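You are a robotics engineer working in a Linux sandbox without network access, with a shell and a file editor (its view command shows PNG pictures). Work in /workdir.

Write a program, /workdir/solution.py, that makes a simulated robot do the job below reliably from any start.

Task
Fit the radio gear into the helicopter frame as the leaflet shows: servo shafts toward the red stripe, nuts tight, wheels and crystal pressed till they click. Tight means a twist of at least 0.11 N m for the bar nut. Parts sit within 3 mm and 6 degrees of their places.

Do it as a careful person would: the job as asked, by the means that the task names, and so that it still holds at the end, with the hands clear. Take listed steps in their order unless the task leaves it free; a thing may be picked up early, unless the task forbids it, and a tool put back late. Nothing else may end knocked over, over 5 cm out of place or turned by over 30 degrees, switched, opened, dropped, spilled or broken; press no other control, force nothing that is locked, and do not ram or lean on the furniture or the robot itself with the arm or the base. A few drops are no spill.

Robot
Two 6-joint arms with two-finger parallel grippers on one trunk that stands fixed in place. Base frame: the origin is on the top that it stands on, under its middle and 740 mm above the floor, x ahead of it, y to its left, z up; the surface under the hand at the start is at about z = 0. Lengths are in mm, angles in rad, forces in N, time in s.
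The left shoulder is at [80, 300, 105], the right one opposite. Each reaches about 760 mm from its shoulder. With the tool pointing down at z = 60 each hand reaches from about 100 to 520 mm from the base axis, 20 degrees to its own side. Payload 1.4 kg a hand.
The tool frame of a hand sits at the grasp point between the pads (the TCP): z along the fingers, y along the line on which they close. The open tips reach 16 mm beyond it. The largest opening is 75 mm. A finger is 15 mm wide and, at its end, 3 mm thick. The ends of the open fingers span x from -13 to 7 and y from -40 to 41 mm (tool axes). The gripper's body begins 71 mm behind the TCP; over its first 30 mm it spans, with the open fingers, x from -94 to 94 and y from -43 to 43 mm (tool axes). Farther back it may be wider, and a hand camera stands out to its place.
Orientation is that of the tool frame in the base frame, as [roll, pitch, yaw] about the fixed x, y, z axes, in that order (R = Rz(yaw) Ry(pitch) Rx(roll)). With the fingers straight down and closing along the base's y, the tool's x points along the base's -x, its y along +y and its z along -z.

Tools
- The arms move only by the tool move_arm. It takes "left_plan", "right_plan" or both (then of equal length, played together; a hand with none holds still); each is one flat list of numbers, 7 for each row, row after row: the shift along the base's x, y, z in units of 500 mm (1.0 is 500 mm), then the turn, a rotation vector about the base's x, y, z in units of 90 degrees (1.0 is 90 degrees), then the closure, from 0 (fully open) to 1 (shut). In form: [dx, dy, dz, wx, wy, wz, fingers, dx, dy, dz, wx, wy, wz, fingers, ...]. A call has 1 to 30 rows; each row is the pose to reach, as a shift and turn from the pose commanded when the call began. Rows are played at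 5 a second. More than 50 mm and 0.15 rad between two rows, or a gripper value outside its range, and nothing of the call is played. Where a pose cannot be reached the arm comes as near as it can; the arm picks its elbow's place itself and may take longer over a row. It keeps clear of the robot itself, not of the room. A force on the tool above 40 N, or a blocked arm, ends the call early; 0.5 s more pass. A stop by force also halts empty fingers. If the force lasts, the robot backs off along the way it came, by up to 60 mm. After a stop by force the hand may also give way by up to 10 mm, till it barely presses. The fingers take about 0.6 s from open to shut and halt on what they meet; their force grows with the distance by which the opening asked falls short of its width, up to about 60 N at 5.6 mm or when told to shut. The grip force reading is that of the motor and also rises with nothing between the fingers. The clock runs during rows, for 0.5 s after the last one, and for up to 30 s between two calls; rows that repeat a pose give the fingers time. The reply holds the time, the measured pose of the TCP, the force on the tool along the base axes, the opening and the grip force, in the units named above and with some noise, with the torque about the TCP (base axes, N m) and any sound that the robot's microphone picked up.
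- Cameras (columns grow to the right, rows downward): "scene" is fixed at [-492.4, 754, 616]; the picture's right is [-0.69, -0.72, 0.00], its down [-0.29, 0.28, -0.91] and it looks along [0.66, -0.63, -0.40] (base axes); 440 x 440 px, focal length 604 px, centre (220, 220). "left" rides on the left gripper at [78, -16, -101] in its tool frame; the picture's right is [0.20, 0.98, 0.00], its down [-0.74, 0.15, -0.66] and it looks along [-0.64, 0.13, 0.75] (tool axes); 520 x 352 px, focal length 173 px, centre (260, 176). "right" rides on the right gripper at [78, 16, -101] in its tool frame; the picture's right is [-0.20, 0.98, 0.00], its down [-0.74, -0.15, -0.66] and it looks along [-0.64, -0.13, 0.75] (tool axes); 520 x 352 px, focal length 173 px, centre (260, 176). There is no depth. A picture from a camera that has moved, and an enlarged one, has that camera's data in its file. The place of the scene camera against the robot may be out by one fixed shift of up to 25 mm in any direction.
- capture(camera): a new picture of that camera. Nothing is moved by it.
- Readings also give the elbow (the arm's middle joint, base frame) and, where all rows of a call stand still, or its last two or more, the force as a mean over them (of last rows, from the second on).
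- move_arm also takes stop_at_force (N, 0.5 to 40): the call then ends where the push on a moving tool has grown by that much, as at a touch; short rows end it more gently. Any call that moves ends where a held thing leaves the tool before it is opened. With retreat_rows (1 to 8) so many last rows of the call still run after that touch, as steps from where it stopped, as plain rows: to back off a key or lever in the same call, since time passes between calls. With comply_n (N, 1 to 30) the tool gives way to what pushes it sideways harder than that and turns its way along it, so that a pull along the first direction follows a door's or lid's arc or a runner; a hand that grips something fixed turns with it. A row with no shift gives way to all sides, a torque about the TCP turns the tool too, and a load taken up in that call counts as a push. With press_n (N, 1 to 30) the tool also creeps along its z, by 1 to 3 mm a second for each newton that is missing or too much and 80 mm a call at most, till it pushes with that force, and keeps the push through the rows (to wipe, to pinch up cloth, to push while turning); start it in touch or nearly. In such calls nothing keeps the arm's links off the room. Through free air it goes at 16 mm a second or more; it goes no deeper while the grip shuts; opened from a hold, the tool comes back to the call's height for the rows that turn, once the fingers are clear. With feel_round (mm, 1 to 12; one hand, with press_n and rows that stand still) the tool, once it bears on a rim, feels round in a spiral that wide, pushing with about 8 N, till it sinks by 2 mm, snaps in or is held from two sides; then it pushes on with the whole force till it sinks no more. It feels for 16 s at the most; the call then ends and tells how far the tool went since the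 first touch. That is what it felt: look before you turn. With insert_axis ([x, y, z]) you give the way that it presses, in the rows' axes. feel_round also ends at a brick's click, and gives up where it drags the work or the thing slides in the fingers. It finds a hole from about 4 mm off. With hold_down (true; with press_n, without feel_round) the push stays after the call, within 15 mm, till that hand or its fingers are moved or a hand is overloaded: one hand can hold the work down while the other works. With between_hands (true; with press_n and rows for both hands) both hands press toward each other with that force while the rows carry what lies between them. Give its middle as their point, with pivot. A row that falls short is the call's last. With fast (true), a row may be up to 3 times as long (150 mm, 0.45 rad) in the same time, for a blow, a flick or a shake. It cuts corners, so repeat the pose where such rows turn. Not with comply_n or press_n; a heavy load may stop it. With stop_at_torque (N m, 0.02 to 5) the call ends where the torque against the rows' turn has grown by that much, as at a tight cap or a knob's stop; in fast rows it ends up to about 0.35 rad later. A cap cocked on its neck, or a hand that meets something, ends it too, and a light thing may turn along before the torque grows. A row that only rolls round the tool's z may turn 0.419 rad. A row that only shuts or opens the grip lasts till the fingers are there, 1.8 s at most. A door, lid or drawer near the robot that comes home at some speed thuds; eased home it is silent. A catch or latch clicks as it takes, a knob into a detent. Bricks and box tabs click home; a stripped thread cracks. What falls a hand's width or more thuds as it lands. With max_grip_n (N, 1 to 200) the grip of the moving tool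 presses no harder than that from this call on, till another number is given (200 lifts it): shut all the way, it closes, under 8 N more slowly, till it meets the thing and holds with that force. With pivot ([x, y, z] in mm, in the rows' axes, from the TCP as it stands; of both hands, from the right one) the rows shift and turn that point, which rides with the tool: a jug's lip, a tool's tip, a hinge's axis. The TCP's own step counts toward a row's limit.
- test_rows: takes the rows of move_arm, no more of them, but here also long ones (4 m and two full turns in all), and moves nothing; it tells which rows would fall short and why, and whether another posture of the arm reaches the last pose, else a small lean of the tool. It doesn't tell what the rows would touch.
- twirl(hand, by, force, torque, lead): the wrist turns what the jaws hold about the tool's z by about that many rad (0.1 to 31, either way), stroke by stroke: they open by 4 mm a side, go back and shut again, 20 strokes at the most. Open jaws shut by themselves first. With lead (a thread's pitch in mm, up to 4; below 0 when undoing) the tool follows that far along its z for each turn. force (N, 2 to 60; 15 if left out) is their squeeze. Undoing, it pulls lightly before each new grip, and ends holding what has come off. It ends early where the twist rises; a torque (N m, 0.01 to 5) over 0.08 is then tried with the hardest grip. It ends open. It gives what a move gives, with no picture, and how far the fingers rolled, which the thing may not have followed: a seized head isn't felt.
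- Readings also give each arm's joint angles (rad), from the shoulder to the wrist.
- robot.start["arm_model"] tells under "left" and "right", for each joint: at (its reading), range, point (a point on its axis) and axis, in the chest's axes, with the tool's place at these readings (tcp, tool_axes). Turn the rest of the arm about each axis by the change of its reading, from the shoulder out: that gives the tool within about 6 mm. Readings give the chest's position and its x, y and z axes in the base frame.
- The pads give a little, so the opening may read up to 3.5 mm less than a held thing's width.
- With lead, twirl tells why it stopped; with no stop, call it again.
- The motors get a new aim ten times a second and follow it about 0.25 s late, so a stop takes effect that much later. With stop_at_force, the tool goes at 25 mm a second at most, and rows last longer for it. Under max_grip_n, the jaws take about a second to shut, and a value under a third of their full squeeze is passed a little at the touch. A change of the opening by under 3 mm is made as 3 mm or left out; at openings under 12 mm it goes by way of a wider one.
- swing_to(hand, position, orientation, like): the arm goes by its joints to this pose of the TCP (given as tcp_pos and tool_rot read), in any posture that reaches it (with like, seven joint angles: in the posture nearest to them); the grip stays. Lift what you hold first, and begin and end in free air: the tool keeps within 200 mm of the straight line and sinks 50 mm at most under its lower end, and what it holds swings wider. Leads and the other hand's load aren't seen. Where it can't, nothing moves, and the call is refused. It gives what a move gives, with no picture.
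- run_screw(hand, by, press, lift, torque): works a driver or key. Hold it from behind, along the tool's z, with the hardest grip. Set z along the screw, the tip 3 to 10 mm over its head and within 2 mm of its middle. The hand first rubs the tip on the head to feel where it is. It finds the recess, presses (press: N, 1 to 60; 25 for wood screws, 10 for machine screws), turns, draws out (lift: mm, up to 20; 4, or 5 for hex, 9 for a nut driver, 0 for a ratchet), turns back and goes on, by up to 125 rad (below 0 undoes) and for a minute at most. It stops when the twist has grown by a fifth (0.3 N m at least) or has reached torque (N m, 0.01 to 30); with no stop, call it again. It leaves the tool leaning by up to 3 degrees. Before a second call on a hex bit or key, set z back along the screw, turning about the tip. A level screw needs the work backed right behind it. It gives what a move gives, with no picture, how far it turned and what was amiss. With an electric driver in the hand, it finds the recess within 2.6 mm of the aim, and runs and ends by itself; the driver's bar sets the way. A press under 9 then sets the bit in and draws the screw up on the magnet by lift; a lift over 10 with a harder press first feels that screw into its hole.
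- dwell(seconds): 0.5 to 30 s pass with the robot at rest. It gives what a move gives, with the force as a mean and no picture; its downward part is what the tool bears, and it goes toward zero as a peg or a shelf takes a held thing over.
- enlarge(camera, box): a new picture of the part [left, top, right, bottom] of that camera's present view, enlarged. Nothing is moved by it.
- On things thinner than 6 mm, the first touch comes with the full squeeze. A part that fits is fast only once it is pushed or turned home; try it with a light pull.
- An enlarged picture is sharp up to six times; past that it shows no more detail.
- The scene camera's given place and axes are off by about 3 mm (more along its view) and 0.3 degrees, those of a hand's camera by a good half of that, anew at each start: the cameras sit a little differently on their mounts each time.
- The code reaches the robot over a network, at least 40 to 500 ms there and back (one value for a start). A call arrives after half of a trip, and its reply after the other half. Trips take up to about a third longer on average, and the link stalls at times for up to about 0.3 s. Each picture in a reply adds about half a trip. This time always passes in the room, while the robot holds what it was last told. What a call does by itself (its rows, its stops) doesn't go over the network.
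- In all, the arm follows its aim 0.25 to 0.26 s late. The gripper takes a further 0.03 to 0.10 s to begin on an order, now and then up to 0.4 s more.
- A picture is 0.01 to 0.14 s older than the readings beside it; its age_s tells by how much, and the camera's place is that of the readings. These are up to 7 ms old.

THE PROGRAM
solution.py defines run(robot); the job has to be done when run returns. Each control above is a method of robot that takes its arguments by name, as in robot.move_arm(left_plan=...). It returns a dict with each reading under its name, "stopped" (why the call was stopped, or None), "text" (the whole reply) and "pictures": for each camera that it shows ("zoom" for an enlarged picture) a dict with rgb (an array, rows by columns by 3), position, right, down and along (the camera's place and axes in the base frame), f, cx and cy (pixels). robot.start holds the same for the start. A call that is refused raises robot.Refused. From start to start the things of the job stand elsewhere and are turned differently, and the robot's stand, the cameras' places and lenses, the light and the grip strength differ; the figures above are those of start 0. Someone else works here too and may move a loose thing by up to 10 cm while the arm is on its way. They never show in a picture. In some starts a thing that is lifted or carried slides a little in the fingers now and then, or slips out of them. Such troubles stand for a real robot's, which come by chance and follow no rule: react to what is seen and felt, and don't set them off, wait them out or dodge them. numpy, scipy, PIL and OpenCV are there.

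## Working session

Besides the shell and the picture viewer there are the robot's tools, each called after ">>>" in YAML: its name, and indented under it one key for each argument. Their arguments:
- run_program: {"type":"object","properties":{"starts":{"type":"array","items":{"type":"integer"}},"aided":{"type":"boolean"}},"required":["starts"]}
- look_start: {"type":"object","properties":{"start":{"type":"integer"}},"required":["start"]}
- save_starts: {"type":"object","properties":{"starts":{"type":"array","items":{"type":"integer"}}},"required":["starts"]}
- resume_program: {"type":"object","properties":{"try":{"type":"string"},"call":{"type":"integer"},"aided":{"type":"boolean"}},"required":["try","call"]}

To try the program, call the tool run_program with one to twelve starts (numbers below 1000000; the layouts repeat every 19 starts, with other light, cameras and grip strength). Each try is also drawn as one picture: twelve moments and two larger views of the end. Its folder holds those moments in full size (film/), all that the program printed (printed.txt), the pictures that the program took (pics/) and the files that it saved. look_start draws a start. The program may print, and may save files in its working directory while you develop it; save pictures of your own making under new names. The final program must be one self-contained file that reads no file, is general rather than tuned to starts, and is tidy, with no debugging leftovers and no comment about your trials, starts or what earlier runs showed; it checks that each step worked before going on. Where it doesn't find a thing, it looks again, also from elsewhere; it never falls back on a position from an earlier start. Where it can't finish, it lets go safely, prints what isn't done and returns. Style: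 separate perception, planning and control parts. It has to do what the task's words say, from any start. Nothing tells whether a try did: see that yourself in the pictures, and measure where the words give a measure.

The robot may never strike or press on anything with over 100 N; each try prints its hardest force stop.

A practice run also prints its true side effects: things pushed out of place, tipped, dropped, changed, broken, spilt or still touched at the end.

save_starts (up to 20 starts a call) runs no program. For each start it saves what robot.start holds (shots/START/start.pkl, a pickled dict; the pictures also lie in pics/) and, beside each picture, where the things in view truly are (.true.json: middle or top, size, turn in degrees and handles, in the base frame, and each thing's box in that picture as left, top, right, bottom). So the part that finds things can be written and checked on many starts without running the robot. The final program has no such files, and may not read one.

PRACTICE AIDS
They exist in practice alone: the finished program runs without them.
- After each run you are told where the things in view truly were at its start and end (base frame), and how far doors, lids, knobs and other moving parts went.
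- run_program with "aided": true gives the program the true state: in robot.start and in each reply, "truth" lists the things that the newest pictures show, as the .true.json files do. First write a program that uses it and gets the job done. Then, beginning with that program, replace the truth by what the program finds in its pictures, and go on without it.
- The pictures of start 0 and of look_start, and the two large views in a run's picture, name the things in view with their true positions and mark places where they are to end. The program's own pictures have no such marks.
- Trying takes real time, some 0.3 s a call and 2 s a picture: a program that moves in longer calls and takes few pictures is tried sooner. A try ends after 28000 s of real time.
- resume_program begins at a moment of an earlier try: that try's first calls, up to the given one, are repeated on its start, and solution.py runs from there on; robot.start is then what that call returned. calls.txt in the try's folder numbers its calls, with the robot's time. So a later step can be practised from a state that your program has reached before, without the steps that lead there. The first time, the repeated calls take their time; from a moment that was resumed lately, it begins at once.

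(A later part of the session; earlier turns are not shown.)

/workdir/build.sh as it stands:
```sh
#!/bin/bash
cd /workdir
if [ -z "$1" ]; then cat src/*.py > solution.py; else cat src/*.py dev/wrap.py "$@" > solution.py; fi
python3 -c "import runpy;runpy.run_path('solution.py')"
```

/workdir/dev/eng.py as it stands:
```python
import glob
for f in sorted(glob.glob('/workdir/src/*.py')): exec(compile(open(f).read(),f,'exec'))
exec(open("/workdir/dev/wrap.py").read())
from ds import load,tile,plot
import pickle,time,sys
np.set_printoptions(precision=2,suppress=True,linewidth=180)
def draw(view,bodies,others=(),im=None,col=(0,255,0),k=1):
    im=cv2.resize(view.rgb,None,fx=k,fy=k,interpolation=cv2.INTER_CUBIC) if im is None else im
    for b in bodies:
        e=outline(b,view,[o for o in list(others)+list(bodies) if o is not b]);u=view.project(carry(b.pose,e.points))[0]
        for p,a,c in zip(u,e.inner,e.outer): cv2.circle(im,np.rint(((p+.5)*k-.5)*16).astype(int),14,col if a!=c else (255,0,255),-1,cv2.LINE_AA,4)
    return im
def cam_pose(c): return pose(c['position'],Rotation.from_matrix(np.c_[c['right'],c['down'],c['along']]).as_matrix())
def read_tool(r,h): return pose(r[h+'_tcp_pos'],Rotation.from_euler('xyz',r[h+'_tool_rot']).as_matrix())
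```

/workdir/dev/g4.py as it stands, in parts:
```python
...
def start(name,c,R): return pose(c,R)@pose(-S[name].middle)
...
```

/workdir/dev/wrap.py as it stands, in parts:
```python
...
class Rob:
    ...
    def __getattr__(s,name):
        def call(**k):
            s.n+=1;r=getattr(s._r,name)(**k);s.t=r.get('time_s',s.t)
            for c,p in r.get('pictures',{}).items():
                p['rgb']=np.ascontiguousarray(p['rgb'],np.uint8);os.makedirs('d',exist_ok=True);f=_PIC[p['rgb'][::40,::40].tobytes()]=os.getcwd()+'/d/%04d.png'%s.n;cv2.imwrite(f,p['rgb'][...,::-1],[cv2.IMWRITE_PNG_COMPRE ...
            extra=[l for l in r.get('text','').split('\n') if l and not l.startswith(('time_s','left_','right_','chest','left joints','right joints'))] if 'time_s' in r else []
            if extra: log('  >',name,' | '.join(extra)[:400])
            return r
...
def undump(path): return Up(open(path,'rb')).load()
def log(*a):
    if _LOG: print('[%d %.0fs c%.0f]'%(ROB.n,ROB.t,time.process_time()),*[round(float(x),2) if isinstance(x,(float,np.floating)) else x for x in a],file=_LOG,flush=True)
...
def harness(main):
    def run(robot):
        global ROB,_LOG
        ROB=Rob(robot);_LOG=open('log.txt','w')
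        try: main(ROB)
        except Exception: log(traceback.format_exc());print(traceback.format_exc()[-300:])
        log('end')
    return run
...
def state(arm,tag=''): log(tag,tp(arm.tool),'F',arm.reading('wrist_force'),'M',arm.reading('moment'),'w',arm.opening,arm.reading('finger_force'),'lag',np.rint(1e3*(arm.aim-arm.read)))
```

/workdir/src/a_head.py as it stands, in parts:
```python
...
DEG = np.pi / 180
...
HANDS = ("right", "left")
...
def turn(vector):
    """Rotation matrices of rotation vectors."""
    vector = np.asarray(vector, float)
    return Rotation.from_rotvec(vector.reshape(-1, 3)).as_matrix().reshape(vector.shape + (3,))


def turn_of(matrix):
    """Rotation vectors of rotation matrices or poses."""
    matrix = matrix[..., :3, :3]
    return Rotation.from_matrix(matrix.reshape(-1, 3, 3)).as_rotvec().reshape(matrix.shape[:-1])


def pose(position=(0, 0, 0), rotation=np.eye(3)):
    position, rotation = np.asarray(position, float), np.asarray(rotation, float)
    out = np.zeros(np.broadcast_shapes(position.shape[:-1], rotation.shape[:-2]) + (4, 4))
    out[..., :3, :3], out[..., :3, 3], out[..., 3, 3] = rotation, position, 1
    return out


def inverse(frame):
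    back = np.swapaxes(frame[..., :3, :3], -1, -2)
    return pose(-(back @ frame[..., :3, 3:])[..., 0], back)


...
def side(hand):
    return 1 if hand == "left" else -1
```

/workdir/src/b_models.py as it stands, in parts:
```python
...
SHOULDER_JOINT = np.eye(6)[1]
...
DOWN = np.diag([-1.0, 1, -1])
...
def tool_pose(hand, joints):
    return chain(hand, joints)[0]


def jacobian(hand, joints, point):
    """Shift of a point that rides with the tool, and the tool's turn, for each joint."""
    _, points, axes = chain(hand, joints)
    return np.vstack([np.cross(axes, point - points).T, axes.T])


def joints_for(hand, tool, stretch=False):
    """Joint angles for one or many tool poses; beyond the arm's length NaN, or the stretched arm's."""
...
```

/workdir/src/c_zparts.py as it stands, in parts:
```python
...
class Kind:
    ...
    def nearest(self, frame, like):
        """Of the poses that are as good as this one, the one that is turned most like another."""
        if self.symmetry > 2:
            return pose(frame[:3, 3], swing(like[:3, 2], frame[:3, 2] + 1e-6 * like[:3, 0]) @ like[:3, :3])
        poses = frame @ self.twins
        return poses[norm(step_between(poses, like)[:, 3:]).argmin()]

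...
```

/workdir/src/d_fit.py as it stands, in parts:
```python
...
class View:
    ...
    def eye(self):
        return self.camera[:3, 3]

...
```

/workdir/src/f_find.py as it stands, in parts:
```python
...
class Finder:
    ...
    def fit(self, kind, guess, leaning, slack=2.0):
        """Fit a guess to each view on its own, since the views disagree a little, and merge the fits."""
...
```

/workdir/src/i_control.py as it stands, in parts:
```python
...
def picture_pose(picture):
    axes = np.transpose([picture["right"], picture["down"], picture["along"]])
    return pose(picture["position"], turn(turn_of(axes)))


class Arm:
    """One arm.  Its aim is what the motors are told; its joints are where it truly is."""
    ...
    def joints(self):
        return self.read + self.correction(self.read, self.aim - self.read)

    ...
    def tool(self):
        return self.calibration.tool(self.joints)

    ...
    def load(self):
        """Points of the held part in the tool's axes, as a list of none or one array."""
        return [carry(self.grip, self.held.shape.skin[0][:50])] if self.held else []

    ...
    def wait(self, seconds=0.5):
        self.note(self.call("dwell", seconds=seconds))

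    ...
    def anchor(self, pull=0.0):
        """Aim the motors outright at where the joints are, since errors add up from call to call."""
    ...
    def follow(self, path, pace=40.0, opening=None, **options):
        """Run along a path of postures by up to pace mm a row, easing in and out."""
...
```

```bash
cd /workdir; cat > lg <<'EOF'
#!/bin/bash
# lg RUN [from] [to]
d=${1:-$(ls -d /workdir/runs/* | tail -1)}; [ -d "$d" ] || d=$(ls -d /workdir/runs/${1/:/_start}* | head -1)
sed 's/ | stops so far.*//; /> [a-z_]* stops so far/d' $d/log.txt | awk -F'[[ ]' -v a=${2:-0} -v b=${3:-99999} '!/^\[/ || ($2>=a && $2<=b)' | cut -c1-220 | tr -s ' ' | sed 's/ [0-9]*s c[0-9]*\]//; s/^\[//; s/np.float64//g'
EOF
cat > lg2 <<'EOF'
#!/bin/bash
/workdir/lg "$@" | grep -v -e gauge -e glide | awk '/ twist /{n++; if(n%2==0) t=t" "sprintf("%d",50*(p+$3)); p=$3; next} {if(t!=""){print "twists:" t; t=""} print}' | cut -c1-${W:-220}
EOF
sed -i "s/if l and not l.startswith(('time_s',/if l and not l.startswith(('stops so far','time_s',/" dev/wrap.py
./lg2 028:194 1095 1121;  ./lg2 028:194 1270 1310 | grep -v plan
```

```text
1096 pressed True
1096 * release
1100 track wheel 2 (8.7 -40.6 65.8 y-19.8 t1.2) 0.86 301 moved 1.06
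1100 INSTALLED wheel ['(8.7 -40.6 65.8 y-29.9 t1.2)']
1100 plan wheel ('right', True, (1.41), [0.0, 0.0, 7.5], 23, '(-131 -176 29 h-47 l30)', '(4 -83 83 h30 l30)', '(9.1 -80.0 65.5 y30.0 t0.0)')
1100 plan wheel ('right', True, (1.41), [0.0, 0.0, 7.5], 23, '(-122 -268 29 h2 l30)', '(4 -83 83 h30 l30)', '(9.1 -80.0 65.5 y30.0 t0.0)')
1104 locate wheel 1 (-118.3 -266.6 16.2 y0.2 t0.0) sup 0.81 agr 0.77 sh 1.00 m 1.59 True
1111 track wheel 1 (-117.1 -266.1 42.2 y-4.3 t0.9) 0.81 139 moved 1.49
1111 grip wheel w 22.0 [-0.3 -0.3 1.3 -0.2 0.7 0.1]
1114 track wheel 1 (9.0 -78.0 84.8 y24.2 t0.2) 0.62 141 moved 0.64
1114 grip wheel w 22.0 [-0.3 -0. 0.5 -0.1 -0.3 0. ]
1118 track wheel 2 (8.0 -78.8 86.6 y41.3 t3.7) 0.42 194 moved 3.09
1118 SETBACK the part is out of sight ['deliver', 'insert', 'g', 'align']
1118 * recover
1119 * unload
1271 locate wheel 1 (-105.2 -259.4 16.0 y104.9 t0.0) sup 0.78 agr 0.70 sh 1.00 m 1.52 True
1277 track wheel 1 (-106.5 -259.7 41.5 y107.4 t2.0) 0.8 127 moved 1.64
1277 grip wheel w 21.7 [ 0.5 -0.2 1.1 -0.1 2.1 -0. ]
1280 track wheel 1 (6.3 -118.1 85.3 y152.2 t0.4) 0.81 128 moved 0.21
1280 grip wheel w 21.7 [-0.1 -0. 0.1 -0.1 -0.3 -0. ]
1284 track wheel 2 (8.9 -119.7 87.6 y152.7 t1.6) 0.77 149 moved 1.43
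1288 track wheel 2 (6.8 -118.2 75.2 y152.9 t0.8) 0.8 144 moved 0.03
1292 track wheel 2 (7.1 -118.4 76.1 y152.9 t0.8) 0.8 144 moved 0.41
1296 track wheel 2 (7.6 -118.5 76.5 y152.9 t1.1) 0.81 144 moved 0.13
1300 track wheel 2 (7.3 -118.9 74.6 y152.9 t0.7) 0.82 144 moved 0.04
1304 track wheel 2 (6.9 -118.5 75.0 y153.0 t0.6) 0.79 144 moved 0.1
1308 track wheel 2 (7.0 -118.8 73.7 y152.9 t0.8) 0.8 143 moved 0.19
```

```bash
cd /workdir; ./lg2 028:191 1170 1215 | grep -v plan; echo;  ./lg2 028:197 1090 1140;  echo; ./lg2 028:190 1040 1085
```

```text
1170 locate wheel 1 (-107.2 -261.8 16.3 y75.6 t0.0) sup 0.79 agr 0.74 sh 1.00 m 1.60 True
1177 track wheel 1 (-106.2 -262.9 41.4 y41.3 t2.0) 0.75 131 moved 2.21
1177 grip wheel w 21.8 [-1.6 -0.5 0.7 -0.8 1.5 -0.1]
1180 track wheel 1 (8.8 -118.3 86.6 y-77.4 t2.2) 0.78 134 moved 1.36
1180 grip wheel w 21.8 [-0.5 -0.1 0.7 -0.4 -2. -0. ]
1184 track wheel 2 (8.1 -116.6 89.6 y-77.4 t1.0) 0.8 215 moved 2.4
1188 track wheel 2 (11.7 -122.4 72.0 y-78.2 t0.3) 0.82 213 moved 0.36
1192 track wheel 2 (12.8 -121.5 75.0 y-78.3 t1.0) 0.83 210 moved 0.3
1196 track wheel 2 (11.4 -120.8 72.8 y-78.3 t0.5) 0.85 212 moved 0.26
1200 track wheel 2 (11.7 -121.1 74.0 y-78.2 t0.7) 0.84 212 moved 0.15
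1204 track wheel 2 (11.5 -121.6 73.7 y-78.3 t0.5) 0.84 212 moved 0.03
1208 track wheel 2 (11.6 -121.4 72.9 y-78.3 t0.6) 0.85 211 moved 0.23
1212 track wheel 2 (11.4 -121.1 74.2 y-78.2 t0.6) 0.85 210 moved 0.13

1093 locate wheel 1 (-225.0 -156.4 8.8 y-22.8 t63.9) sup 0.90 agr 0.86 sh 1.00 m 1.55 True
1100 track wheel 1 (-225.1 -161.5 36.9 y-31.4 t61.8) 0.53 111 moved 3.82
1100 grip wheel w 22.4 [ 3. -0. -1.4 0.3 2.1 0.2]
1103 track wheel 1 (9.1 -122.3 86.2 y158.2 t14.9) 0.82 135 moved 4.29
1103 grip wheel w 22.4 [-0.3 -0.4 0.9 1.5 14.8 0.9]
1103 plan wheel ('right', True, (0.37), [1.0503003766632428, 0.3406610315154342, 7.425536400039224], 22.4, '(5 -120 105 h151 l-13)', '(10 -123 86 h-75 l-13)', '(9.1 -120.0 67.5 y-75.0 t0.0)')
1107 track wheel 1 (10.7 -122.1 87.0 y-68.0 t2.0) 0.83 135 moved 0.65
1107 grip wheel w 22.4 [ 0.1 -0.1 -0. 1.2 2. 0.4]
1111 track wheel 2 (11.3 -121.1 88.5 y-67.9 t2.3) 0.73 209 moved 1.57
1115 track wheel 2 (10.8 -122.4 74.2 y-68.0 t0.6) 0.73 206 moved 0.15
1119 track wheel 2 (11.6 -123.0 74.8 y-68.3 t0.6) 0.75 202 moved 0.1
1123 track wheel 2 (11.2 -122.4 78.1 y-67.9 t0.9) 0.75 203 moved 0.1
1127 track wheel 2 (10.9 -122.0 73.7 y-67.9 t0.5) 0.78 204 moved 0.15
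1131 track wheel 2 (12.0 -122.4 74.6 y-68.0 t0.7) 0.76 203 moved 0.12
1135 track wheel 2 (10.7 -122.6 73.4 y-68.0 t0.4) 0.78 202 moved 0.09
1139 track wheel 2 (11.3 -122.4 74.6 y-68.1 t0.6) 0.79 202 moved 0.06

1043 locate wheel 1 (-233.1 -192.6 4.4 y179.5 t0.0) sup 0.80 agr 0.82 sh 1.00 m 1.65 True
1051 track wheel 1 (-232.0 -192.6 31.5 y-177.9 t0.2) 0.78 127 moved 1.16
1051 grip wheel w 22.1 [-1. -0.3 -0. 0.5 0. 0.1]
1054 track wheel 1 (13.0 -122.3 86.7 y154.3 t1.3) 0.83 127 moved 0.37
1054 grip wheel w 22.1 [ 0.1 0. -0.1 0. 1. 0. ]
1055 > move_arm left hand out of reach, approached as far as the arm can: row 16 (row 16: the arm would meet the other arm; short by 6.0 mm and 0.017 rad)
1058 track wheel 2 (12.0 -122.3 88.1 y156.7 t0.8) 0.76 144 moved 2.01
1062 track wheel 2 (11.2 -121.3 73.3 y156.6 t0.5) 0.73 142 moved 0.43
1066 track wheel 2 (11.1 -121.3 75.0 y154.7 t0.7) 0.76 142 moved 0.26
1070 track wheel 2 (11.2 -121.4 74.7 y156.6 t0.9) 0.73 142 moved 0.32
1074 track wheel 2 (10.8 -120.8 74.8 y156.6 t0.2) 0.74 143 moved 0.32
1078 track wheel 2 (11.2 -120.0 75.3 y156.5 t0.3) 0.72 143 moved 0.31
1082 track wheel 2 (10.9 -120.4 74.2 y156.5 t0.2) 0.71 144 moved 0.25
```

```bash
cd /workdir; ./lg 028:191 1184 1204; echo; ./lg 028:194 1284 1300; ./lg 028:197 1115 1127
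```

```text
1184 gauge [-1.44 1.24 -0.32 -0.07 0.02 -0.03] 0.81 77
1184 track wheel 2 (8.1 -116.6 89.6 y-77.4 t1.0) 0.8 215 moved 2.4
1185 glide r [-15 -7 76 -72 -15 -2] err [-2. 3.7 -0.1 1.8 1.9 -0.2] [ 0.2 -1.2 -1.6]
1187 gauge [ 0.06 -0.1 -0.1 0.05 -0.01 -0.02] 0.94 91
1188 gauge [-0.08 0.23 0.2 -0.06 -0.02 0.02] 0.78 73
1188 track wheel 2 (11.7 -122.4 72.0 y-78.2 t0.3) 0.82 213 moved 0.36
1189 glide r [ 10 -10 6 -3 4 7] err [-1.2 -5.5 -2.8 -2. 3.6 0.5] [ 1.7 -0.3 2.7]
1191 gauge [-0.15 0.36 0.22 0.03 0.03 0.03] 0.94 91
1192 gauge [ 0.1 -0.04 0.08 -0.04 -0.04 -0.01] 0.83 74
1192 track wheel 2 (12.8 -121.5 75.0 y-78.3 t1.0) 0.83 210 moved 0.3
1193 glide r [ 4 -3 11 -3 -8 -1] err [-0.6 5.8 -1.6 1. 0.5 0.4] [ 0.3 -0.2 -1.9]
1195 gauge [ 0.17 0.05 -0.34 0.01 0.04 -0. ] 0.94 91
1196 gauge [ 0.43 -0.11 -0.26 0.01 -0.02 0.01] 0.81 73
1196 track wheel 2 (11.4 -120.8 72.8 y-78.3 t0.5) 0.85 212 moved 0.26
1197 glide r [ 6 -8 6 -2 3 2] err [-0.1 -0.1 0.3 -0.3 2.2 0.3] [ 0.2 -0.4 -0.2]
1199 gauge [ 0.01 -0.53 0.21 0.01 -0. -0.04] 0.95 90
1200 gauge [ 0.05 -0. -0.23 -0.01 -0.03 -0. ] 0.8 74
1200 track wheel 2 (11.7 -121.1 74.0 y-78.2 t0.7) 0.84 212 moved 0.15
1201 glide r [ 2 -7 12 -7 -9 -1] err [-0.1 2.8 -2.7 2.3 3.9 1.5] [ 0.5 -0.5 -0.7]
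1203 gauge [ 0.08 0.02 -0.07 0.02 -0.02 -0.01] 0.95 90
1204 gauge [-0.39 -0.01 0.19 -0. -0.02 -0.01] 0.77 73
1204 track wheel 2 (11.5 -121.6 73.7 y-78.3 t0.5) 0.84 212 moved 0.03

1284 gauge [-0.46 -0.65 -0.33 0.06 0.18 -0.18] 0.99 47
1284 gauge [-0.38 -0.61 -0.32 0.07 0.33 -0.26] 1.0 47
1284 track wheel 2 (8.9 -119.7 87.6 y152.7 t1.6) 0.77 149 moved 1.43
1285 glide r [ 10 -23 98 -91 26 5] err [-0.3 -2.9 -0.1 3.8 -3. 1.2] [-0.9 -0.3 1. ]
1287 gauge [ 0.27 0.47 0.09 0.07 -0.05 -0.01] 0.82 185
1288 gauge [-0.53 -0.66 -0.35 0.07 0.17 -0.22] 0.99 57
1288 gauge [-0.53 -0.55 -0.29 0.08 0.33 -0.31] 1.0 57
1288 track wheel 2 (6.8 -118.2 75.2 y152.9 t0.8) 0.8 144 moved 0.03
1289 glide r [-6 9 -9 4 0 -6] err [ 2.2 -4.5 0.7 -1.1 3.2 2.9] [-0.2 0.4 1.9]
1291 gauge [-0.24 -0.19 0.03 0.03 -0.04 0.02] 0.81 184
1292 gauge [-0.47 -0.76 -0.4 0.05 0.19 -0.17] 0.99 61
1292 track wheel 2 (7.1 -118.4 76.1 y152.9 t0.8) 0.8 144 moved 0.41
1293 glide r [-9 6 -4 -1 -7 -8] err [-0.8 -7.1 1.2 -3.6 0.1 0.1] [0.7 0.1 2.8]
1295 gauge [ 0.24 -0.68 -0.41 -0.1 -0.01 -0.08] 0.8 191
1296 gauge [ 0.01 0.07 0.13 0.02 0.08 -0.1 ] 0.99 57
1296 gauge [-0.03 0.21 0.23 0.03 0.16 -0.16] 0.99 57
1296 track wheel 2 (7.6 -118.5 76.5 y152.9 t1.1) 0.81 144 moved 0.13
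1297 glide r [ -7 12 -11 7 -4 -6] err [ 1.7 -0.1 -3.8 1.9 1.7 1.5] [0.1 0.7 1.2]
1299 gauge [-0.51 1.26 0.21 -0.03 -0.01 0.11] 0.83 180
1300 gauge [ 0.09 0.05 0.19 0.01 0.09 -0.09] 0.99 63
1300 track wheel 2 (7.3 -118.9 74.6 y152.9 t0.7) 0.82 144 moved 0.04
1115 gauge [ 0.03 0.02 -0.06 -0.17 0.08 -0.09] 0.82 72
1115 track wheel 2 (10.8 -122.4 74.2 y-68.0 t0.6) 0.73 206 moved 0.15
1116 glide r [ 4 -2 6 -6 -5 3] err [-0.9 -0. -4.6 2.9 4.9 6. ] [ 1.2 -0.8 0.9]
1118 gauge [ 0.09 -0.35 -0.06 0.06 0.02 -0.02] 0.95 91
1119 gauge [-0.32 0.03 0.12 -0.09 0.06 -0.1 ] 0.81 72
1119 track wheel 2 (11.6 -123.0 74.8 y-68.3 t0.6) 0.75 202 moved 0.1
1120 glide r [ 6 -4 11 -9 -7 0] err [-1.2 -8.7 -1.3 1. -2.1 0.3] [ 0.3 -0.1 4.2]
1122 gauge [-0.19 0.68 -0.23 0.04 0. 0.02] 0.96 92
1123 gauge [-0.06 0.11 0.13 -0.01 0.02 0.06] 0.8 74
1123 track wheel 2 (11.2 -122.4 78.1 y-67.9 t0.9) 0.75 203 moved 0.1
1124 glide r [ 7 3 11 -10 1 7] err [-2. 1.1 0.3 -1. -3.3 -0.2] [ 0.4 -0.2 -0.3]
1126 gauge [ 0.36 -0.55 0.07 0.01 -0.02 -0.06] 0.94 92
1127 gauge [-0.24 -0.16 0.01 -0.03 0.12 -0.06] 0.77 72
1127 track wheel 2 (10.9 -122.0 73.7 y-67.9 t0.5) 0.78 204 moved 0.15
```

```bash
cd /workdir; sed -n 1186,1200p runs/028_start191/calls.txt | cut -c1-260; ls runs/028_start191/pics | head -5; ls runs/028_start191/pics | wc -l; ./lg 028:191 1160 1184 | cut -c1-200
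```

```text
1186 2136.0 s swing_to
1187 2136.2 s enlarge
1188 2136.5 s enlarge
1189 2140.3 s move_arm
1190 2141.2 s swing_to
1191 2141.4 s enlarge
1192 2141.7 s enlarge
1193 2145.6 s move_arm
1194 2146.5 s swing_to
1195 2146.7 s enlarge
1196 2147.0 s enlarge
1197 2150.9 s move_arm
1198 2152.0 s swing_to
1199 2152.2 s enlarge
1200 2152.5 s enlarge
000_left.json
000_left.png
000_right.json
000_right.png
000_scene.json
1462
1160 stroke 6.2 (-108 -259 31 h0 l42) F [-0.6 0. 0.9] M [ 0. 0.02 -0.04] w 22.1 26.1 lag [-3. 10. -2. -3. -4. -4.]
1160 * release
1164 locate wheel 1 (-104.2 -261.8 16.6 y-0.0 t1.4) sup 0.79 agr 0.75 sh 1.00 m 1.46 True
1167 plan wheel ('right', True, (0.05), [0.0, 0.0, 6.0], 23, '(-103 -261 29 h45 l-9)', '(9 -121 82 h-75 l-8)', '(9.1 -120.0 65.5 y-75.0 t0.0)')
1170 locate wheel 1 (-107.2 -261.8 16.3 y75.6 t0.0) sup 0.79 agr 0.74 sh 1.00 m 1.60 True
1172 glide r [ 2 -28 33 -24 -8 -3] err [-1.3 1.3 -2.1 1.3 2. 0.1] [ 0.5 -0.4 0.2]
1173 glide r [ 2 40 86 -126 -2 0] err [-3.2 -1.7 0.4 0.2 -1.5 0.3] [ 0.2 -0.5 0.3]
1177 track wheel 1 (-106.2 -262.9 41.4 y41.3 t2.0) 0.75 131 moved 2.21
1177 grip wheel w 21.8 [-1.6 -0.5 0.7 -0.8 1.5 -0.1]
1180 track wheel 1 (8.8 -118.3 86.6 y-77.4 t2.2) 0.78 134 moved 1.36
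1180 grip wheel w 21.8 [-0.5 -0.1 0.7 -0.4 -2. -0. ]
1183 gauge [ 0.81 -0.44 -0.97 0.06 -0.04 -0.03] 0.9 91
1184 gauge [-1.44 1.24 -0.32 -0.07 0.02 -0.03] 0.81 77
1184 track wheel 2 (8.1 -116.6 89.6 y-77.4 t1.0) 0.8 215 moved 2.4
```

```bash
cd /workdir/dev; ls ../runs/028_start191/d/*state*; cat > w1.py <<'EOF'
from eng import *
d='/workdir/runs/028_start191/d/'
S=undump(sorted(f for f in glob.glob(d+'*state.pkl') if int(os.path.basename(f)[:4])<1184)[-1])
arm=S.arms['right'];C=arm.calibration
for n in (1188,1192,1196,1200,1204):
    views,others,kind,(p,prior,tool),fit=undump(d+'%04d_sight_wheel.pkl'%n)
    grip=inverse(tool)@kind.nearest(fit.pose,p)
    entry=pose((9.1,-120,70),turn(-75*DEG*Z))
    goal=entry@inverse(grip);q=C.joints(tool);t=C.joints(goal)
    st=SHOULDER_JOINT*-4/C.jacobian(q,tool[:3,3])[2,1]
    print(n,q,np.rint((t-st-q)*1e3),(C.tool(t-st)@grip)[:3,3],(C.tool(t)@grip)[:3,3],(C.tool(q)@grip)[:3,3],np.linalg.det(grip[:3,:3]))
EOF
python3 w1.py
```

```text
../runs/028_start191/d/0104_state.pkl
../runs/028_start191/d/0138_state.pkl
../runs/028_start191/d/0180_state.pkl
../runs/028_start191/d/0238_state.pkl
../runs/028_start191/d/0359_state.pkl
../runs/028_start191/d/0423_state.pkl
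../runs/028_start191/d/0471_state.pkl
../runs/028_start191/d/0729_state.pkl
../runs/028_start191/d/0979_state.pkl
../runs/028_start191/d/1021_state.pkl
../runs/028_start191/d/1074_state.pkl
../runs/028_start191/d/1126_state.pkl
../runs/028_start191/d/1814_state.pkl
../runs/028_start191/d/1849_state.pkl
../runs/028_start191/d/1887_state.pkl
../runs/028_start191/d/1999_state.pkl
../runs/028_start191/d/2064_state.pkl
../runs/028_start191/d/2160_state.pkl
1188 [ 0.49  0.5   1.36  1.27 -0.12  1.79] [ 10. -10.   6.  -3.   4.   7.] [   9.39 -119.83   73.99] [   9.1 -120.    70. ] [  11.7  -122.39   72.04] 1.0000000000000144
1192 [ 0.49  0.5   1.36  1.27 -0.11  1.79] [ 4. -3. 11. -3. -8. -1.] [   9.39 -119.83   73.97] [   9.1 -120.    70. ] [  12.81 -121.54   75.03] 1.0000000000000167
1196 [ 0.49  0.5   1.36  1.27 -0.12  1.79] [ 6. -8.  6. -2.  3.  2.] [   9.39 -119.83   73.98] [   9.1 -120.    70. ] [  11.37 -120.78   72.77] 1.0000000000000195
1200 [ 0.5   0.5   1.36  1.27 -0.11  1.79] [ 2. -7. 12. -7. -9. -1.] [   9.39 -119.83   73.98] [   9.1 -120.    70. ] [  11.67 -121.1    73.99] 1.0000000000000226
1204 [ 0.49  0.5   1.37  1.26 -0.12  1.79] [ 5. -6.  9. -6. -4.  1.] [   9.39 -119.83   73.98] [   9.1 -120.    70. ] [  11.54 -121.59   73.73] 1.0000000000000255
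```

```bash
cd /workdir/dev; cat > w1.py <<'EOF'
from eng import *
import json
for s in range(190,198):
    d='/workdir/runs/028_start%d/'%s
    S=undump(sorted(glob.glob(d+'d/*state.pkl'))[0])
    print(s,*[(a.calibration.nominal_mount[:3,3],turn_of(a.calibration.nominal_mount)/DEG) for a in S.arms.values()])
print(open(d+'pics/000_right.json').read())
import os
for s in sorted(os.listdir('/workdir/shots'),key=int)[:6]:
    r=pickle.load(open('/workdir/shots/%s/start.pkl'%s,'rb'))
    print(s,*[(inverse(read_tool(r,h))@cam_pose(r['pictures'][h]))[:3,3] for h in HANDS])
EOF
python3 w1.py | sed 's/array//g'; cd ..; for s in 190 191 193 194 197; do echo $s; ./lg 028:$s | awk '/glide/{h=$3} /INSTALLED/{printf "%s:%s:%s ", $1,$3,h}'; echo; done
```

```text
190 (([  76.73,   16.46, -101.67]), ([-29.37, -36.22,  96.77])) (([  77.84,  -15.75, -100.9 ]), ([-34.2 , -27.99,  74.58]))
191 (([  77.45,   15.1 , -101.44]), ([-29.48, -36.34,  96.75])) (([  77.41,  -16.45, -100.7 ]), ([-34.28, -27.98,  74.7 ]))
192 (([  78.03,   15.38, -101.56]), ([-29.48, -36.22,  96.87])) (([  77.53,  -16.09, -100.8 ]), ([-34.35, -27.99,  74.75]))
193 (([  77.5 ,   17.21, -101.53]), ([-29.45, -36.25,  96.77])) (([  77.61,  -16.07, -100.78]), ([-34.4 , -27.88,  74.75]))
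194 (([  78.73,   15.76, -101.69]), ([-29.53, -36.27,  96.8 ])) (([  77.73,  -16.09, -100.61]), ([-34.49, -28.05,  74.81]))
195 (([  77.67,   17.27, -101.66]), ([-29.49, -36.37,  96.72])) (([  77.6 ,  -15.82, -100.67]), ([-34.35, -28.01,  74.61]))
196 (([  77.75,   17.04, -101.56]), ([-29.5 , -36.27,  96.87])) (([  77.5 ,  -15.95, -100.79]), ([-34.35, -27.96,  74.72]))
197 (([  78.21,   15.14, -101.76]), ([-29.5 , -36.2 ,  96.85])) (([  77.36,  -16.2 , -100.72]), ([-34.31, -27.88,  74.65]))
{"position": [322.3, -279.7, 224.7], "right": [0.2084, 0.978, 0.0118], "down": [0.7491, -0.1674, 0.6409], "along": [0.6288, -0.1247, -0.7675], "f": 173.0, "cx": 260.0, "cy": 176.0, "age_s": 0.035}
0 [  76.74   16.39 -101.7 ] [  77.86  -16.   -100.78]
1 [  77.45   16.98 -101.69] [  78.03  -15.87 -100.85]
2 [  76.65   16.7  -102.09] [  77.51  -15.97 -100.83]
3 [  78.19   16.5  -101.35] [  77.82  -16.17 -100.93]
4 [  78.13   15.56 -101.7 ] [  77.73  -15.99 -101.02]
5 [  78.29   16.   -101.68] [  77.42  -16.25 -100.78]
190
171:servo:r 209:servo:r 264:servo:r 293:servo:r 371:bar:r 428:bar:r 696:nut:r 880:nut:r 914:wheel:l 990:wheel:l 1039:wheel:r 1301:wheel:r 1349:receiver:l 1400:gyro:l 1429:battery:l 
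191
138:servo:r 180:servo:r 238:servo:r 359:servo:r 423:bar:r 471:bar:r 729:nut:l 979:nut:r 1021:wheel:l 1074:wheel:l 1126:wheel:r 1814:wheel:r 1849:receiver:l 1887:gyro:l 1999:battery:l 2064:crystal:l 2160:gyro:l 
193
130:servo:l 190:servo:l 239:servo:r 293:servo:r 386:bar:l 424:bar:l 672:nut:l 986:nut:l 1041:wheel:l 1080:wheel:l 1119:wheel:r 1214:wheel:r 1251:receiver:l 1285:gyro:l 1363:battery:l 
194
147:servo:l 187:servo:r 256:servo:r 397:servo:r 444:bar:l 506:bar:l 778:nut:l 1018:nut:l 1058:wheel:l 1100:wheel:l 1182:wheel:r 
197
134:servo:r 188:servo:r 262:servo:r 337:servo:r 397:bar:l 486:bar:l 733:nut:l 941:nut:l 980:wheel:l 1031:wheel:l 1089:wheel:r 2077:wheel:r 2107:receiver:l 2142:gyro:l 2195:battery:l 
```

```bash
cd /workdir/dev; cat > w1.py <<'EOF'
from eng import *
for s in sorted(os.listdir('/workdir/shots'),key=int)[:20]:
    r=pickle.load(open('/workdir/shots/%s/start.pkl'%s,'rb'));o=[]
    for h in HANDS:
        q=np.array(r[h+'_joint angles']);T=read_tool(r,h);qq=joints_for(h,T)
        j=np.array([q[0],q[1],q[3],q[4],q[5],q[6]])
        if s=='0': print(j,qq)
        j[4]=np.sign(qq[4]*(j[4]-np.pi/2))*(j[4]-np.pi/2)
        F=tool_pose(h,j)
        o+=[(T-F)[:3,3],(inverse(F)@cam_pose(r['pictures'][h]))[:3,3]]
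    print(s,*o,r['chest position'])
print(r['text'])
EOF
python3 w1.py
```

```text
[0.01 0.45 1.28 1.42 1.56 0.02] [ 0.01  0.45  1.28  1.42 -0.01  0.01]
[0.01 0.44 1.34 1.38 1.56 0.02] [-0.01  0.44  1.34  1.38  0.01 -0.02]
0 [-0.1  -0.25  0.43] [  76.81   16.11 -102.15] [ 0.07 -9.47  0.07] [  77.56  -25.98 -100.78] [-0.1, 0.0, 105.0]
1 [-0.26  0.5   0.  ] [  77.78   17.34 -101.65] [ 0.   -8.64 -0.38] [  77.47  -25.69 -100.55] [0.0, -0.0, 105.0]
2 [-0.23 -0.35 -0.24] [  76.74   16.31 -101.96] [-0.3  -9.83 -0.17] [  77.55  -26.87 -100.51] [0.0, 0.2, 105.0]
3 [0.32 0.21 0.17] [  78.04   16.68 -101.39] [-0.11 -8.36  0.13] [  77.58  -25.51 -101.02] [0.1, 0.0, 105.0]
4 [-0.29  0.12  0.03] [  78.51   15.56 -101.67] [ 0.37 -8.3   0.26] [  77.2   -25.65 -101.01] [0.0, -0.1, 104.9]
5 [-0.19  0.25 -0.08] [  78.41   16.3  -101.63] [-0.2  -7.32 -0.06] [  77.3   -24.57 -100.67] [-0.0, 0.1, 105.1]
6 [0.08 0.01 0.21] [  77.86   15.04 -102.12] [ 0.1  -7.95  0.1 ] [  76.99  -25.51 -100.63] [0.0, -0.2, 105.0]
7 [-0.17  0.12 -0.25] [  77.78   16.87 -101.6 ] [-0.08 -8.26 -0.39] [  77.66  -25.03 -100.57] [-0.1, -0.0, 105.0]
8 [-0.24  0.22  0.15] [  77.39   15.71 -101.61] [-0.23 -8.22  0.4 ] [  77.53  -25.7  -101.12] [-0.1, 0.0, 105.0]
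9 [-0.02  0.29  0.35] [  78.02   15.03 -102.05] [-0.22 -8.96  0.16] [  77.33  -26.45 -100.8 ] [-0.0, 0.0, 105.1]
10 [ 0.02  0.24 -0.14] [  77.64   15.27 -101.62] [-0.36 -9.74 -0.32] [  77.31  -26.98 -100.39] [-0.1, 0.1, 105.0]
11 [-0.09 -0.41  0.12] [  78.47   15.1  -102.18] [-0.04 -9.23  0.08] [  77.17  -26.24 -100.42] [-0.1, -0.0, 104.7]
12 [-0.03  0.24  0.05] [  76.77   17.32 -101.85] [-0.17 -8.22 -0.29] [  77.76  -25.09 -100.46] [0.0, 0.1, 104.9]
13 [ 0.04 -0.52 -0.02] [  77.63   14.98 -101.48] [ 0.13 -7.62 -0.41] [  77.13  -24.95 -100.18] [0.1, -0.1, 104.9]
14 [-0.27  0.22 -0.11] [  77.84   17.03 -101.71] [ 0.11 -9.3  -0.21] [  77.6   -26.19 -100.29] [-0.0, -0.1, 105.0]
15 [-0.25  0.05 -0.1 ] [  78.51   16.35 -101.8 ] [  0.19 -10.01  -0.33] [  77.36  -27.55 -100.15] [-0.0, 0.0, 105.1]
16 [-0.13 -0.08  0.41] [  77.89   15.03 -102.05] [-0.23 -8.73  0.25] [  77.33  -26.22 -100.62] [-0.1, 0.2, 105.1]
17 [ 0.2  -0.03  0.19] [  77.87   16.97 -101.78] [-0.19 -9.47  0.03] [  77.62  -25.97 -100.5 ] [-0.1, 0.0, 105.1]
18 [0.27 0.49 0.  ] [  76.82   16.42 -101.55] [-0.04 -8.67 -0.4 ] [  77.2   -25.8  -100.67] [-0.3, 0.0, 105.2]
time_s: 0.0
left_tcp_pos: [397.9, 293.5, 115.1]
left_tool_rot: [-3.129, -0.009, -3.134]
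left_wrist_force: [-0.5, -0.3, 0.4]
left_moment: [0.01, -0.01, -0.03]
left_width: 75.0
left_finger_force: 0.1
left_joint angles: [0.01, 0.438, 0.0, 1.328, 1.384, 1.559, 0.017]
left_elbow: [192.0, 297.9, 344.0]
right_tcp_pos: [398.4, -292.8, 122.6]
right_tool_rot: [3.126, -0.014, 3.136]
right_wrist_force: [0.2, -0.5, 0.3]
right_moment: [0.03, -0.01, -0.01]
right_width: 75.0
right_finger_force: 0.1
right_joint angles: [0.01, 0.447, 0.0, 1.288, 1.421, 1.555, 0.016]
right_elbow: [194.1, -298.9, 343.0]
chest position: [-0.3, 0.0, 105.2]
chest axes: [[1.0, 0.0, 0.0], [0.0, 1.0, 0.0], [0.0, 0.0, 1.0]]
```

```bash
cd /workdir; cat > dev/m8.py <<'EOF'
def main(robot):
    for hand in HANDS:
        arm=Arm(robot,hand);rows=[]
        for h,l in ((0,0),(-80,0),(80,0),(0,-30),(60,20),(-100,-20)):
            q=joints_for(hand,pose([300,300*side(hand),220],turn(h*DEG*Z)@turn(l*DEG*Y)@DOWN))
            arm.follow(np.linspace(arm.joints,q,5));arm.anchor();arm.wait();T=arm.read_pose
            r=robot.capture(camera=hand);P=picture_pose(r['pictures'][hand])
            r2=robot.enlarge(camera=hand,box=[0,0,260,176]);P2=picture_pose(r2['pictures']['zoom'])
            M=inverse(T)@P;rows.append((T,P))
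            print(hand,h,l,M[:3,3],turn_of(M)/DEG,(P2-P)[:3,3])
        A=np.vstack([np.c_[T[:3,:3],np.eye(3)] for T,P in rows]);b=np.concatenate([(P-T)[:3,3] for T,P in rows])
        x=np.linalg.lstsq(A,b,rcond=None)[0];print('mount,base',x,np.abs(A@x-b).max())
    print(list(r),list(r2))
run=harness(main)
EOF
./build.sh dev/m8.py
```

```text
(no output)
```

>>> run_program:
  starts: [190,194]

```text
start 190: the program ran to its end; ended at 69 s after 64 calls; force stops 0; side effects: none; picture: runs/029_start190/film.png
truly, at the start (base frame, mm): servo middle [410.0, -132.0, 34.0], turned -90.0 degrees; servo middle [437.0, -197.0, 34.0], turned -63.0 degrees; servo middle [309.0, -137.0, 34.0], turned -57.0 degrees; servo middle [320.0, -192.0, 34.0], turned -90.0 degrees; clamp bar middle [255.0, 63.0, 20.0], turned -90.0 degrees; clamp bar middle [163.0, 70.0, 20.0], turned 92.0 degrees; flight battery middle [235.0, 282.0, 27.0], turned -23.0 degrees; silver gyro middle [410.0, 278.0, 29.0], turned -90.0 degrees; red receiver middle [301.0, 262.0, 23.0], turned 167.0 degrees; bar nut middle [255.0, -57.0, 18.0], turned -90.0 degrees; bar nut middle [201.0, -104.0, 18.0], turned 119.0 degrees; servo wheel middle [250.0, -112.0, 17.0], turned -90.0 degrees; servo wheel middle [250.0, -167.0, 17.0], turned -90.0 degrees; servo wheel middle [148.0, -126.0, 5.0], turned 153.0 degrees; servo wheel middle [105.0, -38.0, 5.0], turned 30.0 degrees; receiver crystal middle [376.0, 237.0, 15.0], turned -108.0 degrees
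truly, at the end (base frame, mm): servo middle [410.0, -132.0, 34.0], turned -90.0 degrees; servo middle [437.0, -197.0, 34.0], turned -63.0 degrees; servo middle [309.0, -137.0, 34.0], turned -57.0 degrees; servo middle [320.0, -192.0, 34.0], turned -90.0 degrees; clamp bar middle [255.0, 63.0, 20.0], turned -90.0 degrees; clamp bar middle [163.0, 70.0, 20.0], turned 92.0 degrees; flight battery middle [235.0, 282.0, 27.0], turned -23.0 degrees; silver gyro middle [410.0, 278.0, 29.0], turned -90.0 degrees; red receiver middle [301.0, 262.0, 23.0], turned 167.0 degrees; bar nut middle [255.0, -57.0, 18.0], turned -90.0 degrees; bar nut middle [201.0, -104.0, 18.0], turned 119.0 degrees; servo wheel middle [250.0, -112.0, 17.0], turned -90.0 degrees; servo wheel middle [250.0, -167.0, 17.0], turned -90.0 degrees; servo wheel middle [148.0, -126.0, 5.0], turned 153.0 degrees; servo wheel middle [105.0, -38.0, 5.0], turned 30.0 degrees; receiver crystal middle [376.0, 237.0, 15.0], turned -108.0 degrees
right 0 0 [  76.41   16.47 -101.91] [-29.36 -36.28  96.71] [0. 0. 0.]
right -80 0 [  76.74   16.8  -101.84] [-29.44 -36.32  96.67] [0. 0. 0.]
right 80 0 [  76.85   16.43 -101.7 ] [-29.41 -36.35  96.67] [0. 0. 0.]
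right 0 -30 [  76.3    16.65 -101.07] [-29.36 -36.27  96.75] [0. 0. 0.]
right 60 20 [  76.56   16.   -101.32] [-29.45 -36.15  96.84] [-0.1  0.   0. ]
right -100 -20 [  76.68   16.22 -101.49] [-29.38 -36.16  96.77] [0. 0. 0.]
mount,base [  77.75   16.53 -100.82    1.08    0.02    0.92] 0.2426608157620933
left 0 0 [  77.69  -15.72 -100.7 ] [-34.19 -27.96  74.6 ] [0. 0. 0.]
left -80 0 [  77.61  -15.92 -101.04] [-34.28 -27.94  74.63] [0. 0. 0.]
left 80 0 [  77.71  -15.72 -100.85] [-34.24 -28.    74.62] [0.  0.  0.1]
left 0 -30 [  77.68  -16.17 -100.77] [-34.28 -27.89  74.62] [0. 0. 0.]
left 60 20 [  77.53  -15.94 -100.95] [-34.24 -27.9   74.59] [0. 0. 0.]
left -100 -20 [  77.48  -16.07 -100.56] [-34.29 -27.92  74.6 ] [0. 0. 0.]
mount,base [  77.8   -16.14 -100.86    0.18    0.23   -0.03] 0.2689033582591449
['stopped', 'text', 'taken', 'pictures'] ['stopped', 'text', '2.00 times; it has an f, cx and cy of its own', 'pictures']

start 194: the program ran to its end; ended at 46 s after 64 calls; force stops 0; side effects: none; picture: runs/029_start194/film.png
truly, at the start (base frame, mm): servo middle [457.0, -110.0, 34.0], turned 89.0 degrees; servo middle [466.0, -162.0, 34.0], turned 138.0 degrees; servo middle [370.0, -132.0, 34.0], turned -90.0 degrees; servo middle [370.0, -192.0, 34.0], turned -90.0 degrees; clamp bar middle [320.0, 95.0, 20.0], turned -94.0 degrees; clamp bar middle [164.0, 111.0, 15.0], turned 14.0 degrees; flight battery middle [221.0, 332.0, 27.0], turned 52.0 degrees; silver gyro middle [460.0, 278.0, 29.0], turned -90.0 degrees; red receiver middle [337.0, 253.0, 23.0], turned 85.0 degrees; bar nut middle [307.0, -34.0, 18.0], turned -93.0 degrees; servo wheel middle [300.0, -112.0, 17.0], turned -90.0 degrees; servo wheel middle [311.0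, -199.0, 17.0], turned -155.0 degrees; servo wheel middle [213.0, 52.0, 17.0], turned 89.0 degrees; servo wheel middle [214.0, -39.0, 17.0], turned 16.0 degrees; receiver crystal middle [345.0, 215.0, 15.0], turned -90.0 degrees; orange t-shirt middle [307.0, -376.0, 37.0], its own corners (two of the hem, then the upper outer ends) [[327.0, -431.0, 3.0], [290.0, -377.0, 1.0], [325.0, -284.0, 1.0], [357.0, -355.0, 1.0]], the middle of its top edge [324.0, -337.0, 53.0], 17% lying open
truly, at the end (base frame, mm): servo middle [457.0, -110.0, 34.0], turned 89.0 degrees; servo middle [466.0, -162.0, 34.0], turned 138.0 degrees; servo middle [370.0, -132.0, 34.0], turned -90.0 degrees; servo middle [370.0, -192.0, 34.0], turned -90.0 degrees; clamp bar middle [320.0, 95.0, 20.0], turned -94.0 degrees; clamp bar middle [164.0, 111.0, 15.0], turned 14.0 degrees; flight battery middle [221.0, 332.0, 27.0], turned 52.0 degrees; silver gyro middle [460.0, 278.0, 29.0], turned -90.0 degrees; red receiver middle [337.0, 253.0, 23.0], turned 85.0 degrees; bar nut middle [307.0, -34.0, 18.0], turned -93.0 degrees; bar nut middle [200.0, -139.0, 6.0], turned -165.0 degrees; servo wheel middle [300.0, -112.0, 17.0], turned -90.0 degrees; servo wheel middle [311.0, -199.0, 17.0], turned -155.0 degrees; servo wheel middle [213.0, 52.0, 17.0], turned 89.0 degrees; servo wheel middle [214.0, -39.0, 17.0], turned 16.0 degrees; receiver crystal middle [345.0, 215.0, 15.0], turned -90.0 degrees
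right 0 0 [  78.42   16.08 -101.89] [-29.51 -36.24  96.93] [0. 0. 0.]
right -80 0 [  78.58   16.08 -101.34] [-29.57 -36.3   96.89] [0. 0. 0.]
right 80 0 [  78.68   15.9  -101.96] [-29.59 -36.26  96.88] [0. 0. 0.]
right 0 -30 [  78.12   15.7  -102.01] [-29.55 -36.26  96.89] [0. 0. 0.]
right 60 20 [  78.39   16.29 -101.77] [-29.51 -36.27  96.88] [0. 0. 0.]
right -100 -20 [  78.5    16.08 -101.76] [-29.51 -36.31  96.84] [0. 0. 0.]
mount,base [  77.83   16.04 -101.06   -0.74   -0.06    0.63] 0.36572131050483847
left 0 0 [  77.78  -16.22 -100.95] [-34.39 -27.98  74.73] [0. 0. 0.]
left -80 0 [  77.89  -16.15 -100.89] [-34.4  -28.08  74.75] [0. 0. 0.]
left 80 0 [  77.7   -16.25 -100.77] [-34.42 -27.98  74.75] [0. 0. 0.]
left 0 -30 [  77.47  -16.14 -101.19] [-34.35 -27.93  74.74] [0. 0. 0.]
left 60 20 [  77.76  -16.16 -100.95] [-34.37 -28.04  74.73] [0. 0. 0.]
left -100 -20 [  77.66  -16.22 -100.79] [-34.29 -27.99  74.79] [0. 0. 0.]
mount,base [  77.4   -16.2  -100.35   -0.41    0.      0.52] 0.1591482701152458
['stopped', 'text', 'taken', 'pictures'] ['stopped', 'text', '2.00 times; it has an f, cx and cy of its own', 'pictures']
```

```bash
cd /workdir; cat runs/029_start190/log.txt | cut -c1-200 | head; ls runs/029_start190/pics | tr '\n' ' '; cat runs/029_start190/pics/*right.json | sed 's/}/}\n/g' | cut -c1-150; head -36 runs/029_start190/calls.txt | tr '\n' ';'
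```

```text
[3 3s c1]   > move_arm right hand out of reach, approached as far as the arm can: row 3 (row 3: joint 4 at its end (1 is at the shoulder); short by 21.0 mm and 0.0 rad)
[8 8s c1]   > move_arm right hand out of reach, approached as far as the arm can: row 3 (row 3: joint 4 at its end (1 is at the shoulder); short by 6.0 mm and 0.052 rad)
[13 14s c1]   > move_arm right hand out of reach, approached as far as the arm can: row 3 (row 3: joint 4 at its end (1 is at the shoulder); short by 5.0 mm and 0.052 rad)
[23 26s c1]   > move_arm right hand out of reach, approached as far as the arm can: row 7 (row 7: joint 4 at its end (1 is at the shoulder); short by 2.0 mm and 0.122 rad)
[28 31s c1]   > move_arm right hand out of reach, approached as far as the arm can: row 4 (row 4: joint 4 at its end (1 is at the shoulder); short by 4.0 mm and 0.122 rad)
[35 38s c1]   > move_arm left hand out of reach, approached as far as the arm can: row 3 (row 3: joint 4 at its end (1 is at the shoulder); short by 12.0 mm and 0.0 rad)
[40 43s c1]   > move_arm left hand out of reach, approached as far as the arm can: row 4 (row 4: joint 4 at its end (1 is at the shoulder); short by 10.0 mm and 0.122 rad)
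[45 48s c1]   > move_arm left hand out of reach, approached as far as the arm can: row 3 (row 3: joint 4 at its end (1 is at the shoulder); short by 4.0 mm and 0.052 rad)
[55 60s c1]   > move_arm left hand out of reach, approached as far as the arm can: row 7 (row 7: joint 4 at its end (1 is at the shoulder); short by 2.0 mm and 0.122 rad)
[60 65s c1]   > move_arm left hand out of reach, approached as far as the arm can: row 3 (row 3: joint 4 at its end (1 is at the shoulder); short by 3.0 mm and 0.052 rad)
000_left.json 000_left.png 000_right.json 000_right.png 000_scene.json 000_scene.png 002_right.json 002_right.png 007_right.json 007_right.png 008_zoom.json 008_zoom.png 013_right.json 013_right.png 014_zoom.json 014_zoom.png 019_right.json 019_right.png 020_zoom.json 020_zoom.png 025_right.json 025_right.png 026_zoom.json 026_zoom.png 031_right.json 031_right.png 032_zoom.json 032_zoom.png 037_right.json 037_right.png 038_zoom.json 038_zoom.png 040_left.json 040_left.png 045_left.json 045_left.png 046_zoom.json 046_zoom.png 051_left.json 051_left.png 052_zoom.json 052_zoom.png 057_left.json 057_left.png 058_zoom.json 058_zoom.png 063_left.json 063_left.png 064_zoom.json 064_zoom.png 069_left.json 069_left.png 070_zoom.json 070_zoom.png 075_left.json 075_left.png 076_zoom.json 076_zoom.png {"position": [324.2, -278.6, 223.9], "right": [0.2085, 0.978, 0.0079], "down": [0.7495, -0.1649, 0.6412], "along": [0.6284, -0.1277, -0.7673], "f": 17
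{"position": [324.2, -278.4, 223.8], "right": [0.2079, 0.9781, 0.0084], "down": [0.7493, -0.1648, 0.6415], "along": [0.6288, -0.1271, -0.7671], "f": 1
{"position": [288.3, -278.5, 266.2], "right": [0.2032, 0.9791, 0.0131], "down": [0.7346, -0.1613, 0.659], "along": [0.6473, -0.1243, -0.752], "f": 173
{"position": [285.1, -263.6, 271.3], "right": [0.3828, 0.9236, 0.0184], "down": [0.6837, -0.2966, 0.6668], "along": [0.6214, -0.2427, -0.745], "f": 17
{"position": [276.3, -279.9, 273.6], "right": [0.1856, 0.9824, 0.0177], "down": [0.7205, -0.1484, 0.6775], "along": [0.6682, -0.1129, -0.7353], "f": 1
{"position": [185.6, -283.3, 270.5], "right": [0.1768, 0.9791, 0.101], "down": [0.3043, -0.152, 0.9404], "along": [0.936, -0.1356, -0.3248], "f": 173.
{"position": [200.3, -315.0, 300.4], "right": [-0.258, 0.9574, -0.1296], "down": [0.6056, 0.2647, 0.7505], "along": [0.7528, 0.1151, -0.6481], "f": 17
{"position": [194.0, -287.0, 296.6], "right": [-0.0134, 0.9947, -0.1015], "down": [0.6311, 0.0872, 0.7707], "along": [0.7755, -0.0538, -0.629], "f": 1
1 1.2 s dwell;2 1.6 s capture;3 3.3 s move_arm;4 4.4 s swing_to;5 5.8 s dwell;6 6.2 s capture;7 6.8 s enlarge;8 8.5 s move_arm;9 9.6 s swing_to;10 11.0 s dwell;11 11.3 s capture;12 11.9 s enlarge;13 13.6 s move_arm;14 14.7 s swing_to;15 16.1 s dwell;16 16.4 s capture;17 17.0 s enlarge;18 19.5 s move_arm;19 20.7 s swing_to;20 22.1 s dwell;21 22.5 s capture;22 23.1 s enlarge;23 25.6 s move_arm;24 26.7 s swing_to;25 28.1 s dwell;26 28.4 s capture;27 29.0 s enlarge;28 30.9 s move_arm;29 32.0 s swing_to;30 33.4 s dwell;31 33.8 s capture;32 34.3 s enlarge;33 35.9 s dwell;34 36.3 s capture;35 38.0 s move_arm;36 39.0 s swing_to;
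```

```bash
cd /workdir; sed -i 's/pose(\[300,300\*side(hand),220\]/pose([370,300*side(hand),135]/; s/(60,20),(-100,-20)/(60,-20),(-100,0)/' dev/m8.py; ./build.sh dev/m8.py
```

```text
(no output)
```

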